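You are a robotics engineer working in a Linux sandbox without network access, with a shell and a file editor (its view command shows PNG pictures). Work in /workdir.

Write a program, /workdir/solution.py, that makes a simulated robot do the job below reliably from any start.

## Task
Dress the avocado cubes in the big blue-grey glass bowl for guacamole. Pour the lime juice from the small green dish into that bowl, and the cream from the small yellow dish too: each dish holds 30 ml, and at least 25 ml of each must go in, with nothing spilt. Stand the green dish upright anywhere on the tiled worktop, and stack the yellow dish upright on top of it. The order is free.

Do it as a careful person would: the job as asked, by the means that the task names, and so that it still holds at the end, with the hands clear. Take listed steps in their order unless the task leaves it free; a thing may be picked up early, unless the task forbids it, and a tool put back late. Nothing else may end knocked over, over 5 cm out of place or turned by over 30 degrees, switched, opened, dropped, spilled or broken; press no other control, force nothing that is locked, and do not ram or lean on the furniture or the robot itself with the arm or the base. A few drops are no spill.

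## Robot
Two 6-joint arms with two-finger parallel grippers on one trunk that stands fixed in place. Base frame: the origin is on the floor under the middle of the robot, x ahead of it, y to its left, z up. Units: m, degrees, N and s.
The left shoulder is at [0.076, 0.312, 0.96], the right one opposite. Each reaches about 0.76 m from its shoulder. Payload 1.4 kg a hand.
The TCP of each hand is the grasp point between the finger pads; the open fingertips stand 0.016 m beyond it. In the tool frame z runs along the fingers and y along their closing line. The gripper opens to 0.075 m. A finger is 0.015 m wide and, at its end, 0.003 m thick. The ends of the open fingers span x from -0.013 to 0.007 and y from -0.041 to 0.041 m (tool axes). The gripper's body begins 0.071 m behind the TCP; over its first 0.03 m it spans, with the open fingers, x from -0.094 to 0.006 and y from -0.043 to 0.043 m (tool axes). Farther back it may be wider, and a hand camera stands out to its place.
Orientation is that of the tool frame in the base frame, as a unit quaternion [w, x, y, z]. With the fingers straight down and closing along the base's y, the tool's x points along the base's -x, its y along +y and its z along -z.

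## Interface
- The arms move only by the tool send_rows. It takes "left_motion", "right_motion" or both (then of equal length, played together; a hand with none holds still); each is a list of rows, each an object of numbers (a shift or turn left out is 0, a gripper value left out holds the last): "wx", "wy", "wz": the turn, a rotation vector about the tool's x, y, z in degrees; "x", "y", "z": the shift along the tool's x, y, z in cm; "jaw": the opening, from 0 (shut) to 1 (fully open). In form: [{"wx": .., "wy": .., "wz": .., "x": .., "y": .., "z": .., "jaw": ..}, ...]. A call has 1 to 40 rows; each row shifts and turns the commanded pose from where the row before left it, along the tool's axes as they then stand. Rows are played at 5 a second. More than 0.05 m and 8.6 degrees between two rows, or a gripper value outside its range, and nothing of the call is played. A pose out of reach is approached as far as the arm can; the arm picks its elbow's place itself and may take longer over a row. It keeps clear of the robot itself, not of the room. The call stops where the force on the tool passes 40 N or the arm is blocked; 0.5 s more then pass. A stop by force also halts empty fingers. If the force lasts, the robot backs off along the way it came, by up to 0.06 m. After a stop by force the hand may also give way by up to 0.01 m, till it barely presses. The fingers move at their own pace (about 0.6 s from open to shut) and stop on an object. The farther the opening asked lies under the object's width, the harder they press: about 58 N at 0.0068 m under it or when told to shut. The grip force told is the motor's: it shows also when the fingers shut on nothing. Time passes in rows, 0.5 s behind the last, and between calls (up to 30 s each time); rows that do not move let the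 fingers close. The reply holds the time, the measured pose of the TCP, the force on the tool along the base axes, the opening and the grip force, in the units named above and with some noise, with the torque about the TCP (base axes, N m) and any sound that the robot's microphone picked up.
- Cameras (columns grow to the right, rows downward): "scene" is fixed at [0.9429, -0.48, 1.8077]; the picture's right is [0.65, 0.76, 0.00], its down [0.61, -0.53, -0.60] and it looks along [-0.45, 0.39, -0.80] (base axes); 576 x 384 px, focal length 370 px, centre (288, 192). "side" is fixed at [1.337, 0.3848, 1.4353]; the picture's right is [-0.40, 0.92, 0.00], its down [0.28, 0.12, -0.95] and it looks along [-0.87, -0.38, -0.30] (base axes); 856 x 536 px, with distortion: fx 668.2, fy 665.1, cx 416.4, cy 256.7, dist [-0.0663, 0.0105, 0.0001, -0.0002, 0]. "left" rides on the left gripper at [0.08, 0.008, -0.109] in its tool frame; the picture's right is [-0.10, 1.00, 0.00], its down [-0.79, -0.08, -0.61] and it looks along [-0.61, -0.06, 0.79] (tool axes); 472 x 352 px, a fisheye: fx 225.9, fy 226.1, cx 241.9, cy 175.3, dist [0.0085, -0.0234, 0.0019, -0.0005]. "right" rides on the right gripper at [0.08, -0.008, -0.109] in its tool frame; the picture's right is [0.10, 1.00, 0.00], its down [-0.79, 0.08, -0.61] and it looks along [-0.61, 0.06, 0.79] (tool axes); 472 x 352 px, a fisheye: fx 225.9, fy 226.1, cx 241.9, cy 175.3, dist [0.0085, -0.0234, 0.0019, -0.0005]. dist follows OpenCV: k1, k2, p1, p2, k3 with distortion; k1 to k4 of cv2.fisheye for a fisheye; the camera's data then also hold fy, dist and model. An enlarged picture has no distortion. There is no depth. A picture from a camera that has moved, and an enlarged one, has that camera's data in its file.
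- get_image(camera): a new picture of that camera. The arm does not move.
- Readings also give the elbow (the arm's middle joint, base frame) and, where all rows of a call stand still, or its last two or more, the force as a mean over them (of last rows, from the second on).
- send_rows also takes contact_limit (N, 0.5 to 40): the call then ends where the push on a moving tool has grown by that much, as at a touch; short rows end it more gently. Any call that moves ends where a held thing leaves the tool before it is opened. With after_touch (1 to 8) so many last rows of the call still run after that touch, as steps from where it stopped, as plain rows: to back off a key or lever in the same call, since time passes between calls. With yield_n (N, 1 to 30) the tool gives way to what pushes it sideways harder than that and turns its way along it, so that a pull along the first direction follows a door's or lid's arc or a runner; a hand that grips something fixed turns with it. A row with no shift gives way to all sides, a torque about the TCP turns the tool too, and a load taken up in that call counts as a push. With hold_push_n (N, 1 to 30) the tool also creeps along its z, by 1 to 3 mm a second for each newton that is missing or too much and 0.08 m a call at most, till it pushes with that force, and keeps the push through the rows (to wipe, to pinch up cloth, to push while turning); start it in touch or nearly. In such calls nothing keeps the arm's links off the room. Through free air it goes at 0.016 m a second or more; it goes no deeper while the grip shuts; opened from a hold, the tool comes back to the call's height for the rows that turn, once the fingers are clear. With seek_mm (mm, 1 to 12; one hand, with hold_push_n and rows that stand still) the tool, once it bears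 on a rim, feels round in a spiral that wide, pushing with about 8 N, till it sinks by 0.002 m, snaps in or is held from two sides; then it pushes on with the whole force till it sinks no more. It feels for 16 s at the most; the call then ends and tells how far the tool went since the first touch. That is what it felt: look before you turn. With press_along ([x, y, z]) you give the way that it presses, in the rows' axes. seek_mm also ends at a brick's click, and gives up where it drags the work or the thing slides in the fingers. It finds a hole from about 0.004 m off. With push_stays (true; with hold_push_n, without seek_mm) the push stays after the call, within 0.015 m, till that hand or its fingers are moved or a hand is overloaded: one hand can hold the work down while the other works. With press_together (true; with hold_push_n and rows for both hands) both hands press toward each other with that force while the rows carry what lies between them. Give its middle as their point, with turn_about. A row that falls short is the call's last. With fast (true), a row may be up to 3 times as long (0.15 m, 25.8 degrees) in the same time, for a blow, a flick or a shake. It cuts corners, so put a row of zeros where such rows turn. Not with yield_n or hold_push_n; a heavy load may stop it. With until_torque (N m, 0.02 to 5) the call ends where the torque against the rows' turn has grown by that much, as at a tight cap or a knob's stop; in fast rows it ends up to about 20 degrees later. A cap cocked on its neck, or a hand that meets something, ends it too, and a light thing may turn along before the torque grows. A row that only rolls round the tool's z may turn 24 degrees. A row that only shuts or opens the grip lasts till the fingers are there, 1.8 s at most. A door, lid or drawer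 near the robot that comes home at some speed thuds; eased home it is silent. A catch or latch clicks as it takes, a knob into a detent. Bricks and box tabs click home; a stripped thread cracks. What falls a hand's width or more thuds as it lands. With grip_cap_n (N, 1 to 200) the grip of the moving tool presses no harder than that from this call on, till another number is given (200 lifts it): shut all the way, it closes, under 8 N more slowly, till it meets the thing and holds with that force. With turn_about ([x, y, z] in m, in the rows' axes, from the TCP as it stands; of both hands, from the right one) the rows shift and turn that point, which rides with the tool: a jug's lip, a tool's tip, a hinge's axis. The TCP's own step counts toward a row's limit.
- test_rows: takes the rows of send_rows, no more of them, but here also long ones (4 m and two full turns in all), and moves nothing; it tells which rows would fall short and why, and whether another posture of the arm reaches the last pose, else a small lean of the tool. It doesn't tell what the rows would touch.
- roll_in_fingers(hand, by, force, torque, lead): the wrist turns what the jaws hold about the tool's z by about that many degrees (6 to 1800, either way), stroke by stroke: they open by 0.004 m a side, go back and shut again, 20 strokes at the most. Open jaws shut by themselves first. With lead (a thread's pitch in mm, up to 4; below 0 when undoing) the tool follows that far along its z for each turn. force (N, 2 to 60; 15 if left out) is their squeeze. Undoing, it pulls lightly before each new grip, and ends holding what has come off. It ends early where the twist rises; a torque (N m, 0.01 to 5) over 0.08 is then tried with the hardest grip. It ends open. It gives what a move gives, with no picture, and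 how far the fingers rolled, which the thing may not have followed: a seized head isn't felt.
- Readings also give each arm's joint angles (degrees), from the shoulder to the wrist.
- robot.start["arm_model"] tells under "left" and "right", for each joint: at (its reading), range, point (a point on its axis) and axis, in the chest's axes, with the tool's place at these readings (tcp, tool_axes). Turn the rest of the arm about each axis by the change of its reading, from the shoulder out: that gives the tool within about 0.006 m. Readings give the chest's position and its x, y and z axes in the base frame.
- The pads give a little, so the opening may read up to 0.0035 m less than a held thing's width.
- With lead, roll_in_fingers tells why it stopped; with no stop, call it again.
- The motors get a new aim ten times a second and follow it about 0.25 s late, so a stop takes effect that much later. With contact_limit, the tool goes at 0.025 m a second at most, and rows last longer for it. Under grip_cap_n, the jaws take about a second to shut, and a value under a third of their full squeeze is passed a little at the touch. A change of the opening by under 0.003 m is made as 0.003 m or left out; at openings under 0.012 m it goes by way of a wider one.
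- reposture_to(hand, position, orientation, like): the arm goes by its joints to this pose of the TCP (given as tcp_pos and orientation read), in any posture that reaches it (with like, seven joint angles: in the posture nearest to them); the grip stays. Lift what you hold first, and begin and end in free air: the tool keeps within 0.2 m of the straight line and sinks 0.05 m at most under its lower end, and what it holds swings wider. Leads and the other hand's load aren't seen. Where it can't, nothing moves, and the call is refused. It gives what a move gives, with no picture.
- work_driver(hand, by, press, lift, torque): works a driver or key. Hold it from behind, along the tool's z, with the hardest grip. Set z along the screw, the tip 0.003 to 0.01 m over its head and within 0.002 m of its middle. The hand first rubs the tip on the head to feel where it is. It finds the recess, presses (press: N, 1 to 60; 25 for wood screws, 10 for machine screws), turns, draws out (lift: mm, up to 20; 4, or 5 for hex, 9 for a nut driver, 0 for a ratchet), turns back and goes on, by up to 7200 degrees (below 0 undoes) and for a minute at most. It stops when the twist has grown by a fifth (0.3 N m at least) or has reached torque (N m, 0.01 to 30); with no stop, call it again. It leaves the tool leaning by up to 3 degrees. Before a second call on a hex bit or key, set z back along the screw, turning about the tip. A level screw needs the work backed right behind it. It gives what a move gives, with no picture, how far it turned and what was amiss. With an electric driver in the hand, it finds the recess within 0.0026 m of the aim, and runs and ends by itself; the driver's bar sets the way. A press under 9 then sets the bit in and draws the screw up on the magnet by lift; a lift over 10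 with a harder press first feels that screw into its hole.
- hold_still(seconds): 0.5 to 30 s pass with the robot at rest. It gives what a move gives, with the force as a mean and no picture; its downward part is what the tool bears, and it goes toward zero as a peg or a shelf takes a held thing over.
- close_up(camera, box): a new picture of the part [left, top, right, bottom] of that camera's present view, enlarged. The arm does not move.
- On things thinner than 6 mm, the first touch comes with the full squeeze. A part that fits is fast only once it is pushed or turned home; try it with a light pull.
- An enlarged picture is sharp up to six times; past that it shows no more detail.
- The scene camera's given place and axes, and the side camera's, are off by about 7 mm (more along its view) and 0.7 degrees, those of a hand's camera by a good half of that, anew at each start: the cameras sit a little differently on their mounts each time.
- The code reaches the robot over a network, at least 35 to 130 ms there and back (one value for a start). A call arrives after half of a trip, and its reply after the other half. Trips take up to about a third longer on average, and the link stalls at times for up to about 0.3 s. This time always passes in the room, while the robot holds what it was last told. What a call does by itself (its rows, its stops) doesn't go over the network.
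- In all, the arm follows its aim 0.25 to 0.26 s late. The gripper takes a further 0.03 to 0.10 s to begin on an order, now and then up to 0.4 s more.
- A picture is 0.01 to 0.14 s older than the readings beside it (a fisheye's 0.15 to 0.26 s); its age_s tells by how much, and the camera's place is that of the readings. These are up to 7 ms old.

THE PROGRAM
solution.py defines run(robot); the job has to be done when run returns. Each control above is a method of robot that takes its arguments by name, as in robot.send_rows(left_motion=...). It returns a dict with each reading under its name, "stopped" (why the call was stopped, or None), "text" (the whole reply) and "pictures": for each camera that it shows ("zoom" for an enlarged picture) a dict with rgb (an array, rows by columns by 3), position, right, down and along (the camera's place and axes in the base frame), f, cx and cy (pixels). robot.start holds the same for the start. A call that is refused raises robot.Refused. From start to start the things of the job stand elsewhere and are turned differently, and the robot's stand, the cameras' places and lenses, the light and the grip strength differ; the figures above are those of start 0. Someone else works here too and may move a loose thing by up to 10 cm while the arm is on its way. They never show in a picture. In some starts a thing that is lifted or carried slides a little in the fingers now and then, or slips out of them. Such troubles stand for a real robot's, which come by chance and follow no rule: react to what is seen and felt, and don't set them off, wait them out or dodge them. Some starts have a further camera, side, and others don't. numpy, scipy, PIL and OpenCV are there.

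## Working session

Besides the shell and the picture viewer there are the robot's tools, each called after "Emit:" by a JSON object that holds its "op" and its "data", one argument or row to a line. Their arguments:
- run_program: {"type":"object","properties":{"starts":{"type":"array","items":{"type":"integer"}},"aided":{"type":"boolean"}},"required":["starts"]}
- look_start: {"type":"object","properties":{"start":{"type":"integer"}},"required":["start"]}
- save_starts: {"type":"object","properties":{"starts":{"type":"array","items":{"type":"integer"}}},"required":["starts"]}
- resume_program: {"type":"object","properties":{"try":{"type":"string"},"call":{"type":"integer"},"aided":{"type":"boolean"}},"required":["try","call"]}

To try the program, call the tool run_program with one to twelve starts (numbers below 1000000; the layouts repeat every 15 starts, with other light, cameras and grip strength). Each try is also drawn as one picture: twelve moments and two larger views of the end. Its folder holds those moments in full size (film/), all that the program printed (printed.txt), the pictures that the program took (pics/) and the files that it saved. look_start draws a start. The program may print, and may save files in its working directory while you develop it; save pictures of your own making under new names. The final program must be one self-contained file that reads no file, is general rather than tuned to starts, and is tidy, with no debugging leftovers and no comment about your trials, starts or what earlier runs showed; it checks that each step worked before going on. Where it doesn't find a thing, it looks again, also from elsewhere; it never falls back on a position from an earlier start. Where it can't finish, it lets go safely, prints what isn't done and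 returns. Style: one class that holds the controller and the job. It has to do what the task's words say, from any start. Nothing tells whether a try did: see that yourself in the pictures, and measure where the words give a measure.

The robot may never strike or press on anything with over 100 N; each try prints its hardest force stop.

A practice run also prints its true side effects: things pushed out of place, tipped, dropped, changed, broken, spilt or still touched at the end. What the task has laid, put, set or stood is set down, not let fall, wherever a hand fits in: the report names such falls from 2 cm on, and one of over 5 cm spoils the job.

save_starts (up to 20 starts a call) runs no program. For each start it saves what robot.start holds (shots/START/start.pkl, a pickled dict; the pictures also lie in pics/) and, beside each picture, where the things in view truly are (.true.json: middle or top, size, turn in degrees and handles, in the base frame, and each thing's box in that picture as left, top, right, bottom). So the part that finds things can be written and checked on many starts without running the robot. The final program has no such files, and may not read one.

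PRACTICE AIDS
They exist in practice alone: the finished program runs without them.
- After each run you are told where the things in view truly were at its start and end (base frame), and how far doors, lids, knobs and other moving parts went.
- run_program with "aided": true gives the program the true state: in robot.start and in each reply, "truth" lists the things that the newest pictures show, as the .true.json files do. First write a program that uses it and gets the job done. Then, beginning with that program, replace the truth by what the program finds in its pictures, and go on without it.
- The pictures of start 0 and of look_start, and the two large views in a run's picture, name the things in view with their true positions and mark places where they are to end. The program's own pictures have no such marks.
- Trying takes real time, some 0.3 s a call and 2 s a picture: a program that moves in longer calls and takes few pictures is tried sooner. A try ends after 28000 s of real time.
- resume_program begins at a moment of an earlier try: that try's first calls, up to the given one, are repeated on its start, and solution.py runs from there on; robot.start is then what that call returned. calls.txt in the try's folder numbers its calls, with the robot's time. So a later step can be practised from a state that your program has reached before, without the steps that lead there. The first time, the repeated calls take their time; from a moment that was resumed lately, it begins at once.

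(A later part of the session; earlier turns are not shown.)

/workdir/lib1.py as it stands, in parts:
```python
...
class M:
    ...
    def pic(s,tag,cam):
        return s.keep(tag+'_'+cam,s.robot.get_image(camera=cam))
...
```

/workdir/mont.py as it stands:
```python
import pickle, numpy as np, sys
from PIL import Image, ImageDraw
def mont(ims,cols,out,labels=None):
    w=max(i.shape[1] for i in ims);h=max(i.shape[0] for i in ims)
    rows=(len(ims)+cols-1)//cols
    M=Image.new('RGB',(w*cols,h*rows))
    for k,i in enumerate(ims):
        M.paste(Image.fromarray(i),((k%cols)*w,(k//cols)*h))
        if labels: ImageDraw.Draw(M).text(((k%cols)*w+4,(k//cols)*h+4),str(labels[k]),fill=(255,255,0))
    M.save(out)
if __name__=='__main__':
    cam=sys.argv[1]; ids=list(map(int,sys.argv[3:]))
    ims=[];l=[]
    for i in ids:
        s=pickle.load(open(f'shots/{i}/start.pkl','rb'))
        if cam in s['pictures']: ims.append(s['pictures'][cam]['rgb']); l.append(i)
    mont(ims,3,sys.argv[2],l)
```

```bash
cd /workdir; awk '/=== offset/{n++} n<4' runs/005_start0/printed.txt | cut -c1-200 | sed 's/  */ /g' | awk 'NR<75 || !/^t /' | head -135
```

```text
t 1.8 err [ 0. -0.6 -1.9] lag [ 0.09 -0.05 -0.38 0.32 -0. 0.09] w 0.075 
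t 4.6 err [ 1.3 -0.8 -0.9] lag [-0. -0.57 0.53 -0.37 -0.31 -0.11] w 0.075 
t 7.1 err [-1.3 0.1 1.6] lag [-0.02 0.45 -0.37 0.1 -0.09 -0.16] w 0.0313 
t 9.2 err [0.1 0.4 7.5] lag [-0.09 0.72 0.33 -0.45 -0.2 -0.21] w 0.0313 
t 10.1 err [ 0.6 -0. 0.9] lag [-0.07 0.68 0.13 0. -0.22 -0.33] w 0.0313 
t 11.9 err [0.9 0.4 0.6] lag [-0.04 0.63 0.05 0.21 0.12 0.04] w 0.008 
 [0.582, -0.249, 0.934] yaw -175.0 tilt 1 [0.91, 0.958] in tool [15.4 39.6 6.1]
t 15.2 err [-1.3 -0.8 -5.7] lag [-0.04 -0.51 -1.39 -1.08 -0.86 0.23] w 0.008 
 [0.57, -0.259, 1.061] yaw -176.0 tilt 0 [1.038, 1.084] in tool [16.6 40.7 7.6]
t 18.2 err [-0.6 -4.1 -9. ] lag [ 0.48 -1.18 -0.67 -2.3 0.14 0.67] w 0.008 
 [0.536, -0.106, 1.052] yaw -175.0 tilt 2 [1.027, 1.077] in tool [19. 37.2 9.8]
t 20.9 err [-1.5 -3.8 -1.7] lag [ 0.48 -0.2 -0.62 -2.2 1.56 -0.32] w 0.008 
 [0.531, -0.08, 1.069] yaw -171.0 tilt 41 [1.018, 1.119] in tool [18.9 43.2 13.4]
t 22.9 err [ 0.8 -2.3 2.4] lag [ 0.36 -0.2 0.04 -1.76 1.59 -1. ] w 0.008 
 [0.537, -0.067, 1.085] yaw -165.0 tilt 70 [1.029, 1.141] in tool [14.4 47.5 17.2]
 no IK [ 0.518 -0.014 1.143] [ 50. 42. 79. -58. 160. -118.]
t 25.4 err [ 3.3 -8.1 6.1] lag [ 0.71 2.73 -0.33 -10.97 -1.31 -1.7 ] w 0.0078 ['right hand out of reach, approached as far as the arm can: row 9 (row 9: joint 6 at its end (1 is at the shoulde
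 [0.538, -0.045, 1.11] yaw -159.0 tilt 104 [1.055, 1.166] in tool [ 8.3 43.5 19.8]
t 33.9 err [ 0.9 -1.4 -16.6] lag [ 1.21 -1.87 -0.84 -1.65 2.8 -0.82] w 0.0078 
 [0.536, -0.101, 1.047] yaw -175.0 tilt 3 [1.021, 1.073] in tool [18.7 38.9 9.1]
t 36.5 err [ -0.3 -0.3 -15.5] lag [ 0.71 -0.78 -2.89 0.35 1.61 -1.26] w 0.0078 
t 39.3 err [ 2.1 2. -9. ] lag [ 0.58 -1.95 -0.04 -0.55 1.96 -1.28] w 0.0078 
 [0.604, -0.23, 0.935] yaw -175.0 tilt 3 [0.91, 0.96] in tool [16.2 36.1 7.1]
t 40.6 err [8.1 3.4 5.5] lag [ 0.52 -1.23 0.63 0.56 2.11 -1.76] w 0.0078 
 [0.611, -0.228, 0.936] yaw -176.0 tilt 4 [0.908, 0.963] in tool [15.4 36.5 7. ]
t 41.6 err [ 0.2 -0.4 -0.6] lag [ 0.44 -0.09 -0.26 0.57 1.09 -1.15] w 0.0078 
 [0.611, -0.229, 0.936] yaw -176.0 tilt 5 [0.908, 0.965] in tool [16. 35.5 6.6]
t 44.2 err [ 0.6 -1.9 0.7] lag [ 0.51 -0.01 -0.11 0.44 0.83 -0.97] w 0.032 
 [0.61, -0.227, 0.933] yaw -174.0 tilt 0 [0.91, 0.956] in tool [19.8 39.1 8.7]
t 45.9 err [ -0.7 0.9 -23.1] lag [ 0.72 -1.73 -1.65 1.5 2.35 -1.76] w 0.032 
 [0.61, -0.227, 0.933] yaw -174.0 tilt 0 [0.91, 0.956] in tool [48.6 31.6 32.5]
t 48.1 err [ 2.1 6.4 -19.4] lag [ 0.05 -0.77 -2.22 1.63 2.08 -1.5 ] w 0.032 
t 50.1 err [ 6.3 7.4 -12. ] lag [-0.06 -1.42 -0.4 2.2 2.12 -1.7 ] w 0.032 
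t 51.1 err [ 0.7 2.2 -11.2] lag [-0.06 -1.88 -1.19 2.85 2.23 -2.09] w 0.032 
t 52.0 err [ -2.5 0.6 -10.3] lag [ 0.09 -2.41 -1.22 2.11 2.77 -2.03] w 0.032 
t 53.8 err [-3.3 0.6 -8.8] lag [-0.05 -2.13 -1.4 2.02 2.2 -2.02] w 0.0113 
 [0.685, -0.346, 0.934] yaw -87.0 tilt 1 [0.91, 0.957] in tool [ 9.8 37. -1.5]
t 55.9 err [ -0.4 5. -29. ] lag [ 0.09 -2.06 -3.05 -0.11 1.4 -1.42] w 0.0108 
 [0.679, -0.341, 0.974] yaw -89.0 tilt 2 [0.949, 0.999] in tool [10.1 37.5 0.2]
t 58.5 err [ 6.4 -3.2 -28.1] lag [ 1.1 -3.33 -1.16 -0.62 2.37 -0.64] w 0.0108 
 [0.615, -0.322, 1.05] yaw -89.0 tilt 2 [1.025, 1.075] in tool [10.1 34.6 -0.1]
t 62.4 err [ 3.4 -3.8 -15. ] lag [ 1.65 -2.27 -0.25 -2.07 2.91 -1.42] w 0.0108 
 [0.537, -0.109, 1.06] yaw -65.0 tilt 3 [1.034, 1.086] in tool [12.3 34.2 -0.8]
t 65.1 err [ 1.5 -5.9 -5.7] lag [ 1.64 -0.61 0.42 -3.47 4.19 -2.31] w 0.0108 
 [0.529, -0.077, 1.076] yaw -59.0 tilt 38 [1.027, 1.126] in tool [12.9 40.4 4.4]
t 67.3 err [ 2.9 -6.1 -1.9] lag [ 1.26 -0.65 2.48 -6.96 4.09 -5.04] w 0.0108 
 [0.531, -0.061, 1.088] yaw -44.0 tilt 66 [1.031, 1.145] in tool [ 8.2 44.8 6.9]
 no IK [ 0.518 -0.014 1.143] [ 50. 42. 79. -58. 160. -118.]
t 69.7 err [ 4.1 -8.5 6.8] lag [ 0.81 2.83 -0.23 -11.51 -1.13 -1.94] w 0.0106 
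 [0.531, -0.035, 1.11] yaw 72.0 tilt 104 [1.053, 1.167] in tool [ 1.8 42. 8.7]
t 78.2 err [ 1.8 -0.8 -16.6] lag [ 1.15 -2.25 -0.22 -1.98 2.72 -0.74] w 0.0106 
 [0.535, -0.104, 1.059] yaw -64.0 tilt 2 [1.033, 1.084] in tool [11.2 36.5 -0.8]
=== offset (0, 0)
t 80.5 err [ 1. 0.8 -15.2] lag [ 0.87 -1.61 -1.04 -1.23 2.67 -1.17] w 0.0106 
t 82.5 err [ -0.3 2.2 -25.3] lag [ 0.73 -3.23 0.13 -2.43 2.7 -1.2 ] w 0.0106 
 [0.607, -0.228, 0.984] yaw -79.0 tilt 3 [0.959, 1.01] in tool [10.7 35.5 -0.4]
t 83.5 err [ -0.9 1.5 -25. ] lag [ 0.79 -2.54 -1.15 -1.33 2.67 -1.26] w 0.0106 
 [0.609, -0.228, 0.995] yaw -79.0 tilt 3 [0.969, 1.021] in tool [10.1 35.4 -0.8]
t 84.5 err [ -0.3 1. -18.1] lag [ 0.81 -2.42 -0.01 -2.2 2.56 -1.19] w 0.0106 
 [0.611, -0.228, 0.996] yaw -79.0 tilt 3 [0.97, 1.022] in tool [ 9.6 35.2 -0.6]
t 85.5 err [ -0.3 1. -18.6] lag [ 0.81 -2.61 0.26 -2.42 2.58 -1.19] w 0.0106 
 [0.61, -0.228, 0.985] yaw -79.0 tilt 3 [0.959, 1.011] in tool [ 9.3 34.4 -1.1]
t 86.5 err [ 0.6 0.6 -19. ] lag [ 0.81 -2.57 -0.11 -1.74 2.41 -1.24] w 0.0106 
 [0.611, -0.228, 0.981] yaw -79.0 tilt 3 [0.955, 1.007] in tool [ 9.7 33.9 -0.8]
t 87.6 err [ 2.3 0.5 -17. ] lag [ 0.83 -2.57 0.03 -1.36 2.39 -1.21] w 0.0106 
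 [0.612, -0.228, 0.981] yaw -79.0 tilt 3 [0.954, 1.007] in tool [ 9.6 33.2 -0.8]
t 88.5 err [ 3.6 -0.1 -14. ] lag [ 0.86 -2.39 0.05 -0.94 2.28 -1.12] w 0.0106 
 [0.612, -0.227, 0.981] yaw -79.0 tilt 3 [0.954, 1.007] in tool [ 9.4 34.1 -0.7]
t 89.5 err [ 5.4 0.1 -11.1] lag [ 0.89 -2.41 0.4 -0.75 2.37 -1.14] w 0.0106 
 [0.612, -0.227, 0.981] yaw -79.0 tilt 4 [0.954, 1.008] in tool [ 9.5 33.9 -0.9]
 [0.61, -0.227, 0.933] yaw -174.0 tilt 0 [0.91, 0.956] in tool [48.1 31.7 27.6]
t 90.4 err [ 0.6 2.1 -3.9] lag [ 0.39 -0.42 -0.12 0.3 1.73 -1.07] w 0.0106 
 [0.612, -0.223, 0.979] yaw -79.0 tilt 5 [0.951, 1.008] in tool [ 9.3 35.7 -1.6]
t 93.0 err [ 0.6 2.1 -3.1] lag [ 0.31 -0.31 -0.19 0.4 1.5 -0.92] w 0.0315 
 [0.613, -0.221, 0.979] yaw -79.0 tilt 0 [0.956, 1.002] in tool [ 9.3 37.6 -0.3]
 [0.613, -0.221, 0.979] yaw -80.0 tilt 0 [0.956, 1.002] in tool [50.1 32.7 33.6]
 [0.61, -0.227, 0.933] yaw -174.0 tilt 0 [0.91, 0.956] in tool [86.9 22.5 60.2]
 [0.614, -0.222, 0.981] yaw -81.0 tilt 5 [0.954, 1.008] in tool [11.2 36. 4.6]
=== offset (0.003, 0)
 [0.613, -0.226, 0.993] yaw -81.0 tilt 5 [0.966, 1.021] in tool [12.2 37.9 5. ]
 [0.613, -0.226, 0.993] yaw -81.0 tilt 5 [0.966, 1.02] in tool [12.1 37.9 5. ]
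 [0.612, -0.226, 0.987] yaw -81.0 tilt 4 [0.96, 1.014] in tool [12.3 38.5 5.6]
 [0.613, -0.227, 0.987] yaw -81.0 tilt 5 [0.96, 1.014] in tool [12.2 38.2 5. ]
 [0.613, -0.227, 0.983] yaw -81.0 tilt 5 [0.955, 1.01] in tool [11.9 37.8 4.9]
 [0.614, -0.227, 0.98] yaw -81.0 tilt 5 [0.953, 1.008] in tool [12.1 37.8 5.7]
 [0.617, -0.227, 0.98] yaw -81.0 tilt 6 [0.952, 1.008] in tool [12.3 37.2 5.2]
 [0.618, -0.226, 0.98] yaw -80.0 tilt 6 [0.951, 1.009] in tool [11.9 37.3 5.6]
 [0.61, -0.227, 0.933] yaw -174.0 tilt 0 [0.91, 0.956] in tool [53.8 34.1 28.1]
 [0.618, -0.222, 0.98] yaw -80.0 tilt 7 [0.949, 1.01] in tool [10.7 37.4 4.5]
 [0.62, -0.22, 0.979] yaw -80.0 tilt 0 [0.956, 1.002] in tool [11.1 38.6 6.9]
 [0.62, -0.22, 0.979] yaw -80.0 tilt 0 [0.956, 1.002] in tool [49.9 34.9 40.1]
 [0.61, -0.227, 0.933] yaw -174.0 tilt 0 [0.91, 0.956] in tool [91.4 23.8 60.7]
 [0.619, -0.224, 0.979] yaw -77.0 tilt 2 [0.955, 1.004] in tool [13.4 35. 5.9]
=== offset (0, 0.005)
 [0.611, -0.22, 0.98] yaw -77.0 tilt 2 [0.955, 1.004] in tool [13.9 37.6 5.3]
 [0.609, -0.222, 0.986] yaw -77.0 tilt 2 [0.961, 1.011] in tool [14.1 37.2 5.7]
 [0.611, -0.222, 0.992] yaw -77.0 tilt 2 [0.968, 1.016] in tool [13.9 37.9 6.2]
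 [0.61, -0.222, 0.988] yaw -77.0 tilt 2 [0.964, 1.013] in tool [14.2 37.6 6. ]
 [0.61, -0.222, 0.982] yaw -77.0 tilt 2 [0.958, 1.007] in tool [14.1 37.5 6.7]
 [0.61, -0.222, 0.98] yaw -77.0 tilt 2 [0.955, 1.004] in tool [13.7 37.6 5.6]
 [0.61, -0.222, 0.979] yaw -77.0 tilt 2 [0.955, 1.003] in tool [14.2 37.2 5.7]
 [0.611, -0.222, 0.979] yaw -77.0 tilt 2 [0.955, 1.004] in tool [14. 37.1 6.2]
 [0.611, -0.227, 0.933] yaw -174.0 tilt 0 [0.91, 0.956] in tool [49. 30.1 35.7]
 [0.611, -0.217, 0.979] yaw -77.0 tilt 4 [0.953, 1.006] in tool [12.5 36.2 5.6]
 [0.611, -0.216, 0.979] yaw -77.0 tilt 0 [0.956, 1.002] in tool [12.8 37.7 6. ]
 [0.611, -0.216, 0.979] yaw -77.0 tilt 0 [0.956, 1.002] in tool [52.4 35.2 40.6]
 [0.611, -0.227, 0.933] yaw -174.0 tilt 0 [0.91, 0.956] in tool [86.2 20.1 70.1]
 [0.625, -0.216, 0.983] yaw -82.0 tilt 9 [0.952, 1.014] in tool [16.1 37.3 18.5]
```

```bash
cd /workdir; cat > lv.py <<'E'
import pickle,sys,numpy as np,cv2
from mont import mont
log=pickle.load(open(sys.argv[1]+'/log.pkl','rb'))
pics=[l for l in log if l['kind']=='pic']
if len(sys.argv)==2: print([(i,l['tag']) for i,l in enumerate(pics)])
else:
    cols,h=int(sys.argv[2]),int(sys.argv[3]); ids=list(map(int,sys.argv[4:]))
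    ims=[cv2.resize(pics[i]['pic']['rgb'],None,fx=h/pics[i]['pic']['rgb'].shape[0],fy=h/pics[i]['pic']['rgb'].shape[0],interpolation=cv2.INTER_AREA) for i in ids]
    mont(ims,cols,'view/a.png',[f"{i} {pics[i]['tag']}" for i in ids])
E
python3 lv.py runs/005_start0
```

```text
[(0, 'first_zscene'), (1, 'first_zscene'), (2, 'first_zscene'), (3, 'pre_right'), (4, 'at_zright'), (5, 'shut_zright'), (6, 'over_right'), (7, 'over_scene'), (8, 'pour_zside'), (9, 'pour_zside'), (10, 'pour_zside'), (11, 'pour_zside'), (12, 'back_zscene'), (13, 'back_zside'), (14, 'pre_right'), (15, 'at_zright'), (16, 'shut_zright'), (17, 'over_right'), (18, 'over_scene'), (19, 'pour_zside'), (20, 'pour_zside'), (21, 'pour_zside'), (22, 'pour_zside'), (23, 'back_zscene'), (24, 'back_zside'), (25, 'stack_zright'), (26, 'stack_zscene'), (27, 'stack_zright'), (28, 'stack_zscene'), (29, 'done_zside'), (30, 'done_right'), (31, 'pre_right'), (32, 'at_zright'), (33, 'shut_zright'), (34, 'stack_zright'), (35, 'stack_zscene'), (36, 'stack_zright'), (37, 'stack_zscene'), (38, 'done_zside'), (39, 'done_right'), (40, 'pre_right'), (41, 'at_zright'), (42, 'shut_zright'), (43, 'stack_zright'), (44, 'stack_zscene'), (45, 'stack_zright'), (46, 'stack_zscene'), (47, 'done_zside'), (48, 'done_right'), (49, 'pre_right'), (50, 'at_zright'), (51, 'shut_zright'), (52, 'stack_zright'), (53, 'stack_zscene'), (54, 'stack_zright'), (55, 'stack_zscene'), (56, 'done_zside'), (57, 'done_right')]
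```

```bash
cd /workdir; python3 lv.py runs/005_start0 4 280 8 9 10 12 19 20 21 22 23 1 2 17 25 26 29 30
```

```text
(no output)
```

View /workdir/view/a.png

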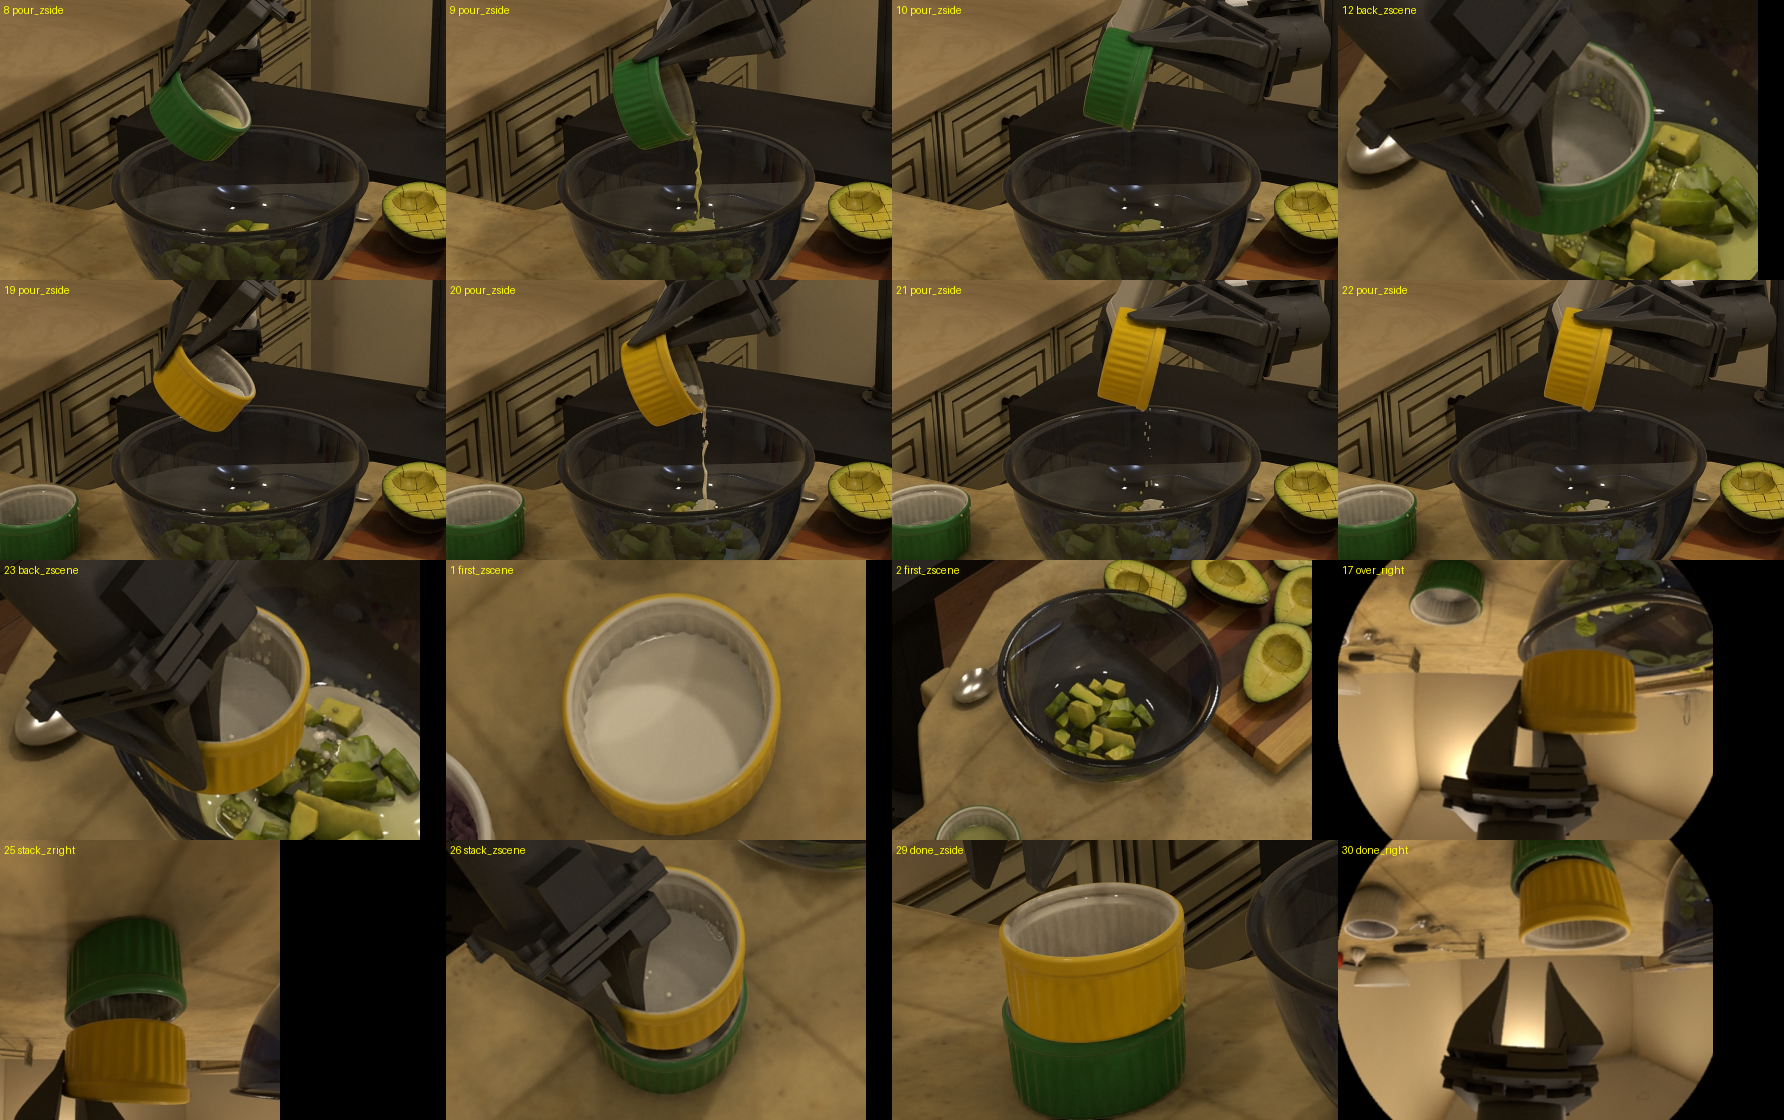

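Emit:
{"op": "save_starts", "data": {
  "starts": [15,16,17,18,19,20,21,22,23,24,25,26,27,28,29,30,31,32,33,34]
}}

```text
shots/15: start.pkl, pics/000_scene.true.json, pics/000_right.true.json, pics/000_left.true.json, pics/000_side.true.json
shots/16: start.pkl, pics/000_scene.true.json, pics/000_right.true.json, pics/000_left.true.json, pics/000_side.true.json
shots/17: start.pkl, pics/000_scene.true.json, pics/000_right.true.json, pics/000_left.true.json, pics/000_side.true.json
shots/18: start.pkl, pics/000_scene.true.json, pics/000_right.true.json, pics/000_left.true.json, pics/000_side.true.json
shots/19: start.pkl, pics/000_scene.true.json, pics/000_right.true.json, pics/000_left.true.json, pics/000_side.true.json
shots/20: start.pkl, pics/000_scene.true.json, pics/000_right.true.json, pics/000_left.true.json, pics/000_side.true.json
shots/21: start.pkl, pics/000_scene.true.json, pics/000_right.true.json, pics/000_left.true.json, pics/000_side.true.json
shots/22: start.pkl, pics/000_scene.true.json, pics/000_right.true.json, pics/000_left.true.json, pics/000_side.true.json
shots/23: start.pkl, pics/000_scene.true.json, pics/000_right.true.json, pics/000_left.true.json, pics/000_side.true.json
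shots/24: start.pkl, pics/000_scene.true.json, pics/000_right.true.json, pics/000_left.true.json, pics/000_side.true.json
shots/25: start.pkl, pics/000_scene.true.json, pics/000_right.true.json, pics/000_left.true.json, pics/000_side.true.json
shots/26: start.pkl, pics/000_scene.true.json, pics/000_right.true.json, pics/000_left.true.json, pics/000_side.true.json
shots/27: start.pkl, pics/000_scene.true.json, pics/000_right.true.json, pics/000_left.true.json, pics/000_side.true.json
shots/28: start.pkl, pics/000_scene.true.json, pics/000_right.true.json, pics/000_left.true.json, pics/000_side.true.json
shots/29: start.pkl, pics/000_scene.true.json, pics/000_right.true.json, pics/000_left.true.json, pics/000_side.true.json
shots/30: start.pkl, pics/000_scene.true.json, pics/000_right.true.json, pics/000_left.true.json, pics/000_side.true.json
shots/31: start.pkl, pics/000_scene.true.json, pics/000_right.true.json, pics/000_left.true.json, pics/000_side.true.json
shots/32: start.pkl, pics/000_scene.true.json, pics/000_right.true.json, pics/000_left.true.json, pics/000_side.true.json
shots/33: start.pkl, pics/000_scene.true.json, pics/000_right.true.json, pics/000_left.true.json, pics/000_side.true.json
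shots/34: start.pkl, pics/000_scene.true.json, pics/000_right.true.json, pics/000_left.true.json, pics/000_side.true.json
```

Emit:
{"op": "save_starts", "data": {
  "starts": [35,36,37,38,39,40,41,42,43,44,45,46,47,48,49,50,51,52,53,54]
}}

```text
shots/35: start.pkl, pics/000_scene.true.json, pics/000_right.true.json, pics/000_left.true.json, pics/000_side.true.json
shots/36: start.pkl, pics/000_scene.true.json, pics/000_right.true.json, pics/000_left.true.json, pics/000_side.true.json
shots/37: start.pkl, pics/000_scene.true.json, pics/000_right.true.json, pics/000_left.true.json, pics/000_side.true.json
shots/38: start.pkl, pics/000_scene.true.json, pics/000_right.true.json, pics/000_left.true.json, pics/000_side.true.json
shots/39: start.pkl, pics/000_scene.true.json, pics/000_right.true.json, pics/000_left.true.json, pics/000_side.true.json
shots/40: start.pkl, pics/000_scene.true.json, pics/000_right.true.json, pics/000_left.true.json, pics/000_side.true.json
shots/41: start.pkl, pics/000_scene.true.json, pics/000_right.true.json, pics/000_left.true.json, pics/000_side.true.json
shots/42: start.pkl, pics/000_scene.true.json, pics/000_right.true.json, pics/000_left.true.json, pics/000_side.true.json
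shots/43: start.pkl, pics/000_scene.true.json, pics/000_right.true.json, pics/000_left.true.json, pics/000_side.true.json
shots/44: start.pkl, pics/000_scene.true.json, pics/000_right.true.json, pics/000_left.true.json, pics/000_side.true.json
shots/45: start.pkl, pics/000_scene.true.json, pics/000_right.true.json, pics/000_left.true.json, pics/000_side.true.json
shots/46: start.pkl, pics/000_scene.true.json, pics/000_right.true.json, pics/000_left.true.json, pics/000_side.true.json
shots/47: start.pkl, pics/000_scene.true.json, pics/000_right.true.json, pics/000_left.true.json, pics/000_side.true.json
shots/48: start.pkl, pics/000_scene.true.json, pics/000_right.true.json, pics/000_left.true.json, pics/000_side.true.json
shots/49: start.pkl, pics/000_scene.true.json, pics/000_right.true.json, pics/000_left.true.json, pics/000_side.true.json
shots/50: start.pkl, pics/000_scene.true.json, pics/000_right.true.json, pics/000_left.true.json, pics/000_side.true.json
shots/51: start.pkl, pics/000_scene.true.json, pics/000_right.true.json, pics/000_left.true.json, pics/000_side.true.json
shots/52: start.pkl, pics/000_scene.true.json, pics/000_right.true.json, pics/000_left.true.json, pics/000_side.true.json
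shots/53: start.pkl, pics/000_scene.true.json, pics/000_right.true.json, pics/000_left.true.json, pics/000_side.true.json
shots/54: start.pkl, pics/000_scene.true.json, pics/000_right.true.json, pics/000_left.true.json, pics/000_side.true.json
```

```bash
cd /workdir; cat > data.py <<'E'
import pickle, json, glob, os, numpy as np
def starts(): return sorted(int(d.split('/')[-1]) for d in glob.glob('shots/*'))
def load(i):
    s=pickle.load(open(f'shots/{i}/start.pkl','rb')); th={}
    for f in glob.glob(f'shots/{i}/pics/*.true.json'):
        for t in json.load(open(f))['things']:
            for k,n in (('green','lime'),('yellow','cilantro'),('bowl','bowl'),('white','onion')):
                if n in t['name']: th[k]=np.array(t['centre'])
    return s,th
E
python3 - <<'E'
from data import *
import cv2
from mont import mont
ims=[];lab=[]
for i in starts():
    s,th=load(i); c=s['pictures']['scene']
    def pr(p):
        d=p-c['position'];return np.array([c['cx']+c['f']*(d@c['right'])/(d@c['along']),c['cy']+c['f']*(d@c['down'])/(d@c['along'])])
    g,y=pr(th['green']),pr(th['yellow'])
    if i>=15: print(i,'side' in s['pictures'],c['position'].round(2),int(c['f']),g.round(),y.round(),s['pictures']['right'].get('model'),s['right_tcp_pos'],th['green'][:2],th['yellow'][:2]) if i<35 else None
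    m=(g+y)/2
    ims.append(cv2.getRectSubPix(c['rgb'],(170,130),tuple(map(float,m))));lab.append(i)
mont(ims,10,'view/a.png',lab)
E
```

```text
15 True [ 1.32 -0.14  1.59] 499 [192. 283.] [132. 331.] fisheye [0.3979, -0.3019, 0.8848] [ 0.581 -0.25 ] [ 0.691 -0.345]
16 True [ 1.09 -0.12  1.8 ] 527 [248. 309.] [188. 306.] fisheye [0.3975, -0.3019, 0.8844] [ 0.6  -0.23] [ 0.601 -0.342]
17 True [0.89 0.41 1.9 ] 527 [192. 243.] [176. 201.] fisheye [0.3963, -0.3031, 0.8843] [ 0.665 -0.222] [ 0.633 -0.343]
18 True [ 0.96 -0.41  1.92] 446 [267. 273.] [220. 322.] fisheye [0.3055, -0.3003, 0.8845] [ 0.582 -0.324] [ 0.655 -0.458]
19 True [ 0.74 -0.59  1.76] 376 [301. 262.] [312. 317.] fisheye [0.3973, -0.3005, 0.884] [ 0.6  -0.18] [ 0.671 -0.295]
20 True [ 1.18 -0.04  1.8 ] 527 [247. 277.] [201. 329.] fisheye [0.398, -0.301, 0.8846] [ 0.6  -0.23] [ 0.726 -0.286]
21 True [-0.19 -0.69  2.  ] 527 [386. 233.] [421. 207.] fisheye [0.3068, -0.3022, 0.8848] [ 0.6  -0.33] [ 0.736 -0.353]
22 True [0.66 0.67 1.8 ] 527 [242. 209.] [187. 219.] fisheye [0.3061, -0.2997, 0.8843] [ 0.586 -0.392] [ 0.729 -0.376]
23 True [-0.07 -0.33  1.81] 527 [347. 267.] [417. 234.] fisheye [0.3983, -0.3025, 0.8848] [ 0.59  -0.212] [ 0.728 -0.33 ]
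24 True [1.21 0.4  1.64] 466 [132. 268.] [ 92. 258.] fisheye [0.3057, -0.3005, 0.8844] [ 0.628 -0.33 ] [ 0.646 -0.442]
25 True [1.28 0.16 1.66] 506 [171. 291.] [101. 308.] fisheye [0.3989, -0.3004, 0.8855] [ 0.6  -0.23] [ 0.671 -0.345]
26 True [ 0.82 -0.53  1.81] 371 [288. 268.] [281. 318.] fisheye [0.3986, -0.2989, 0.8849] [ 0.6  -0.23] [ 0.661 -0.338]
27 True [-0.05 -0.39  1.85] 518 [411. 263.] [473. 256.] fisheye [0.306, -0.3008, 0.8847] [ 0.633 -0.329] [ 0.712 -0.441]
28 True [ 1.32 -0.04  1.62] 527 [171. 276.] [118. 321.] fisheye [0.2379, -0.4616, 1.0342] [ 0.55 -0.38] [ 0.681 -0.434]
29 True [1.15 0.21 1.72] 527 [221. 272.] [178. 245.] fisheye [0.3983, -0.3017, 0.8838] [ 0.6  -0.23] [ 0.581 -0.351]
30 True [ 0.78 -0.57  1.82] 370 [284. 264.] [304. 319.] fisheye [0.3976, -0.3002, 0.8846] [ 0.581 -0.25 ] [ 0.691 -0.345]
31 True [ 0.06 -0.48  1.82] 527 [413. 278.] [461. 317.] fisheye [0.3973, -0.2985, 0.8848] [ 0.6  -0.23] [ 0.601 -0.342]
32 True [0.95 0.33 1.9 ] 527 [197. 251.] [174. 210.] fisheye [0.3965, -0.3029, 0.8844] [ 0.665 -0.222] [ 0.633 -0.343]
33 True [ 1.21 -0.48  1.66] 464 [266. 282.] [207. 327.] fisheye [0.3046, -0.3019, 0.8841] [ 0.582 -0.324] [ 0.655 -0.458]
34 True [1.45 0.61 1.78] 527 [189. 257.] [138. 258.] fisheye [0.3975, -0.2991, 0.8841] [ 0.6  -0.18] [ 0.671 -0.295]
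```

View /workdir/view/a.png

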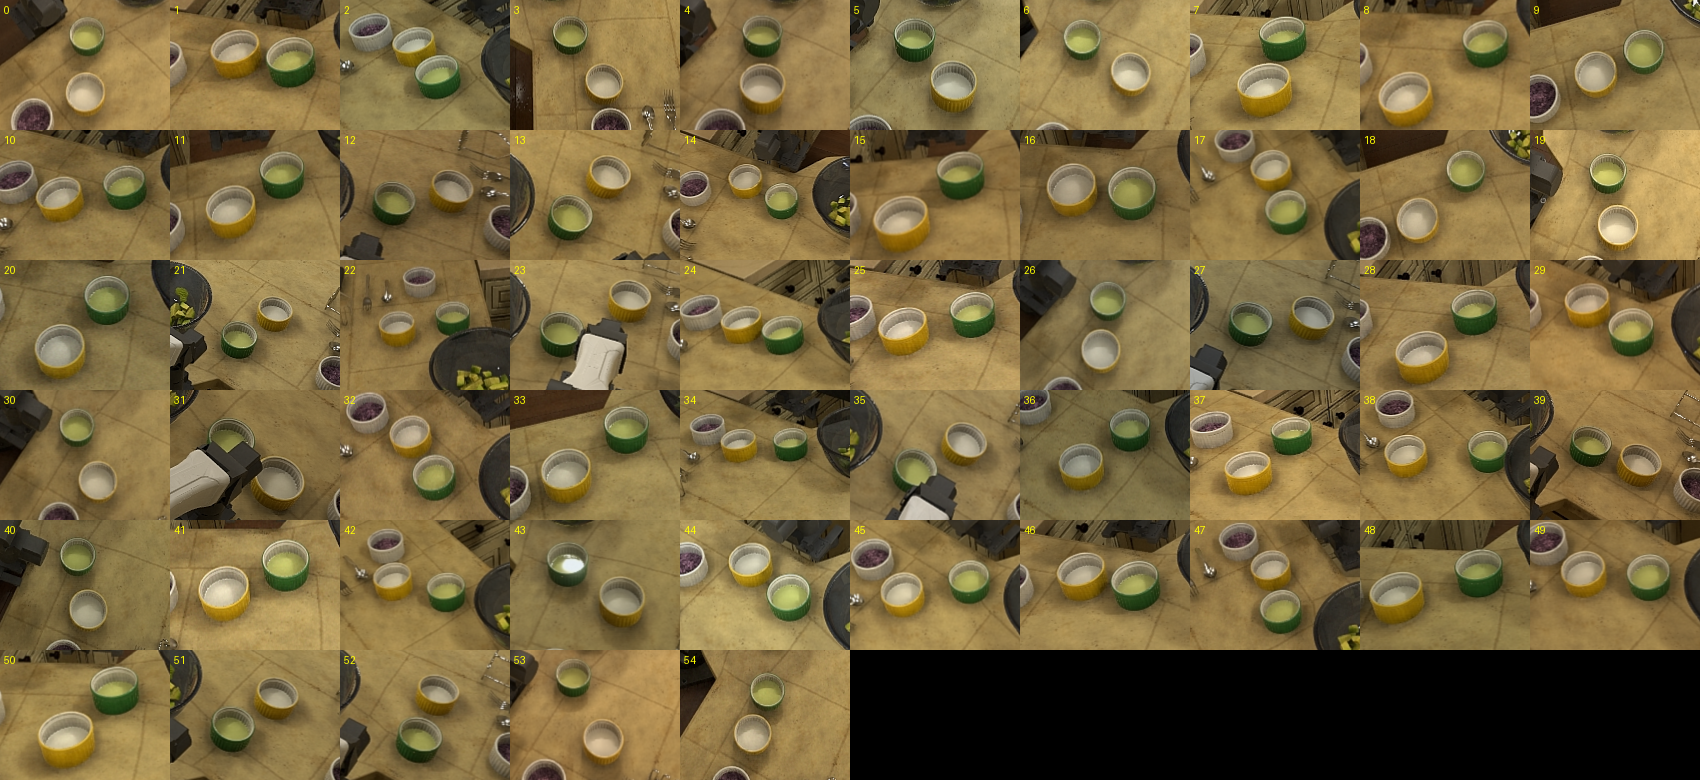

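```bash
cd /workdir; cat > vis0.py <<'E'
import numpy as np, cv2
UP=np.array([0,0,1.])
def unit(v): return v/np.linalg.norm(v,axis=-1,keepdims=True)
def project(pic,P):
    d=(P-pic['position'])@np.array([pic['right'],pic['down'],pic['along']]).T
    r=np.hypot(d[...,0],d[...,1])+1e-9
    k=pic.get('dist',np.zeros(5))
    if pic.get('model')=='fisheye':
        a=np.minimum(np.arctan2(r,d[...,2]),1.5); rho=a*np.polyval([k[3],k[2],k[1],k[0],1],a*a)
    else:
        a=np.minimum(r/np.maximum(d[...,2],1e-6),2.0); rho=a*np.polyval([k[4],k[1],k[0],1],a*a)
    return np.stack([pic['cx']+pic['f']*rho*d[...,0]/r,pic['cy']+pic.get('fy',pic['f'])*rho*d[...,1]/r],-1)-0.5
def sample(img,uv):
    f=uv.reshape(-1,uv.shape[-2],2).astype(np.float32)
    out=cv2.remap(img,f,None,cv2.INTER_LINEAR,borderMode=cv2.BORDER_CONSTANT,borderValue=(np.nan,)*4)
    return out.reshape(uv.shape[:-1]+img.shape[2:])
E
python3 - <<'E'
from vis0 import *
from data import *
import json
from PIL import Image
from mont import mont
from scipy.optimize import least_squares
log=pickle.load(open('runs/005_start0/log.pkl','rb'))
pics=[l for l in log if l['kind']=='pic']
ims=[]
for i in (4,5,16,25):
    p=pics[i]['pic']; print({k:v for k,v in p.items() if k!='rgb'},p['rgb'].shape)
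    ims.append(cv2.resize((255*(p['rgb']/255.)**0.7).astype(np.uint8),None,fx=1.8,fy=1.8,interpolation=cv2.INTER_CUBIC)[::-1,::-1].copy())
mont(ims[1:3],2,'view/a.png')
E
```

```text
{'position': array([ 0.4665, -0.3284,  0.9551]), 'right': array([-0.3114,  0.947 , -0.0793]), 'down': array([-0.0232,  0.0758,  0.9969]), 'along': array([ 0.95  ,  0.3123, -0.0016]), 'f': 315.8, 'cx': 125.8, 'cy': 339.4, 'age_s': 0.24} (472, 472, 3)
{'position': array([ 0.467 , -0.3289,  0.9544]), 'right': array([-0.3172,  0.9449, -0.0809]), 'down': array([-0.0245,  0.0771,  0.9968]), 'along': array([ 0.9481,  0.3182, -0.0013]), 'f': 315.8, 'cx': 125.8, 'cy': 339.4, 'age_s': 0.23} (472, 472, 3)
{'position': array([ 0.5507, -0.3676,  0.9495]), 'right': array([ 0.114 ,  0.9905, -0.0764]), 'down': array([0.0396, 0.0723, 0.9966]), 'along': array([ 0.9927, -0.1167, -0.031 ]), 'f': 315.8, 'cx': 125.8, 'cy': 339.4, 'age_s': 0.254} (472, 472, 3)
{'position': array([ 0.4806, -0.2729,  1.0128]), 'right': array([-0.0692,  0.9972, -0.0287]), 'down': array([0.0549, 0.0325, 0.998 ]), 'along': array([ 0.9961,  0.0675, -0.057 ]), 'f': 288.4, 'cx': 123.2, 'cy': 385.5, 'age_s': 0.232} (472, 472, 3)
```

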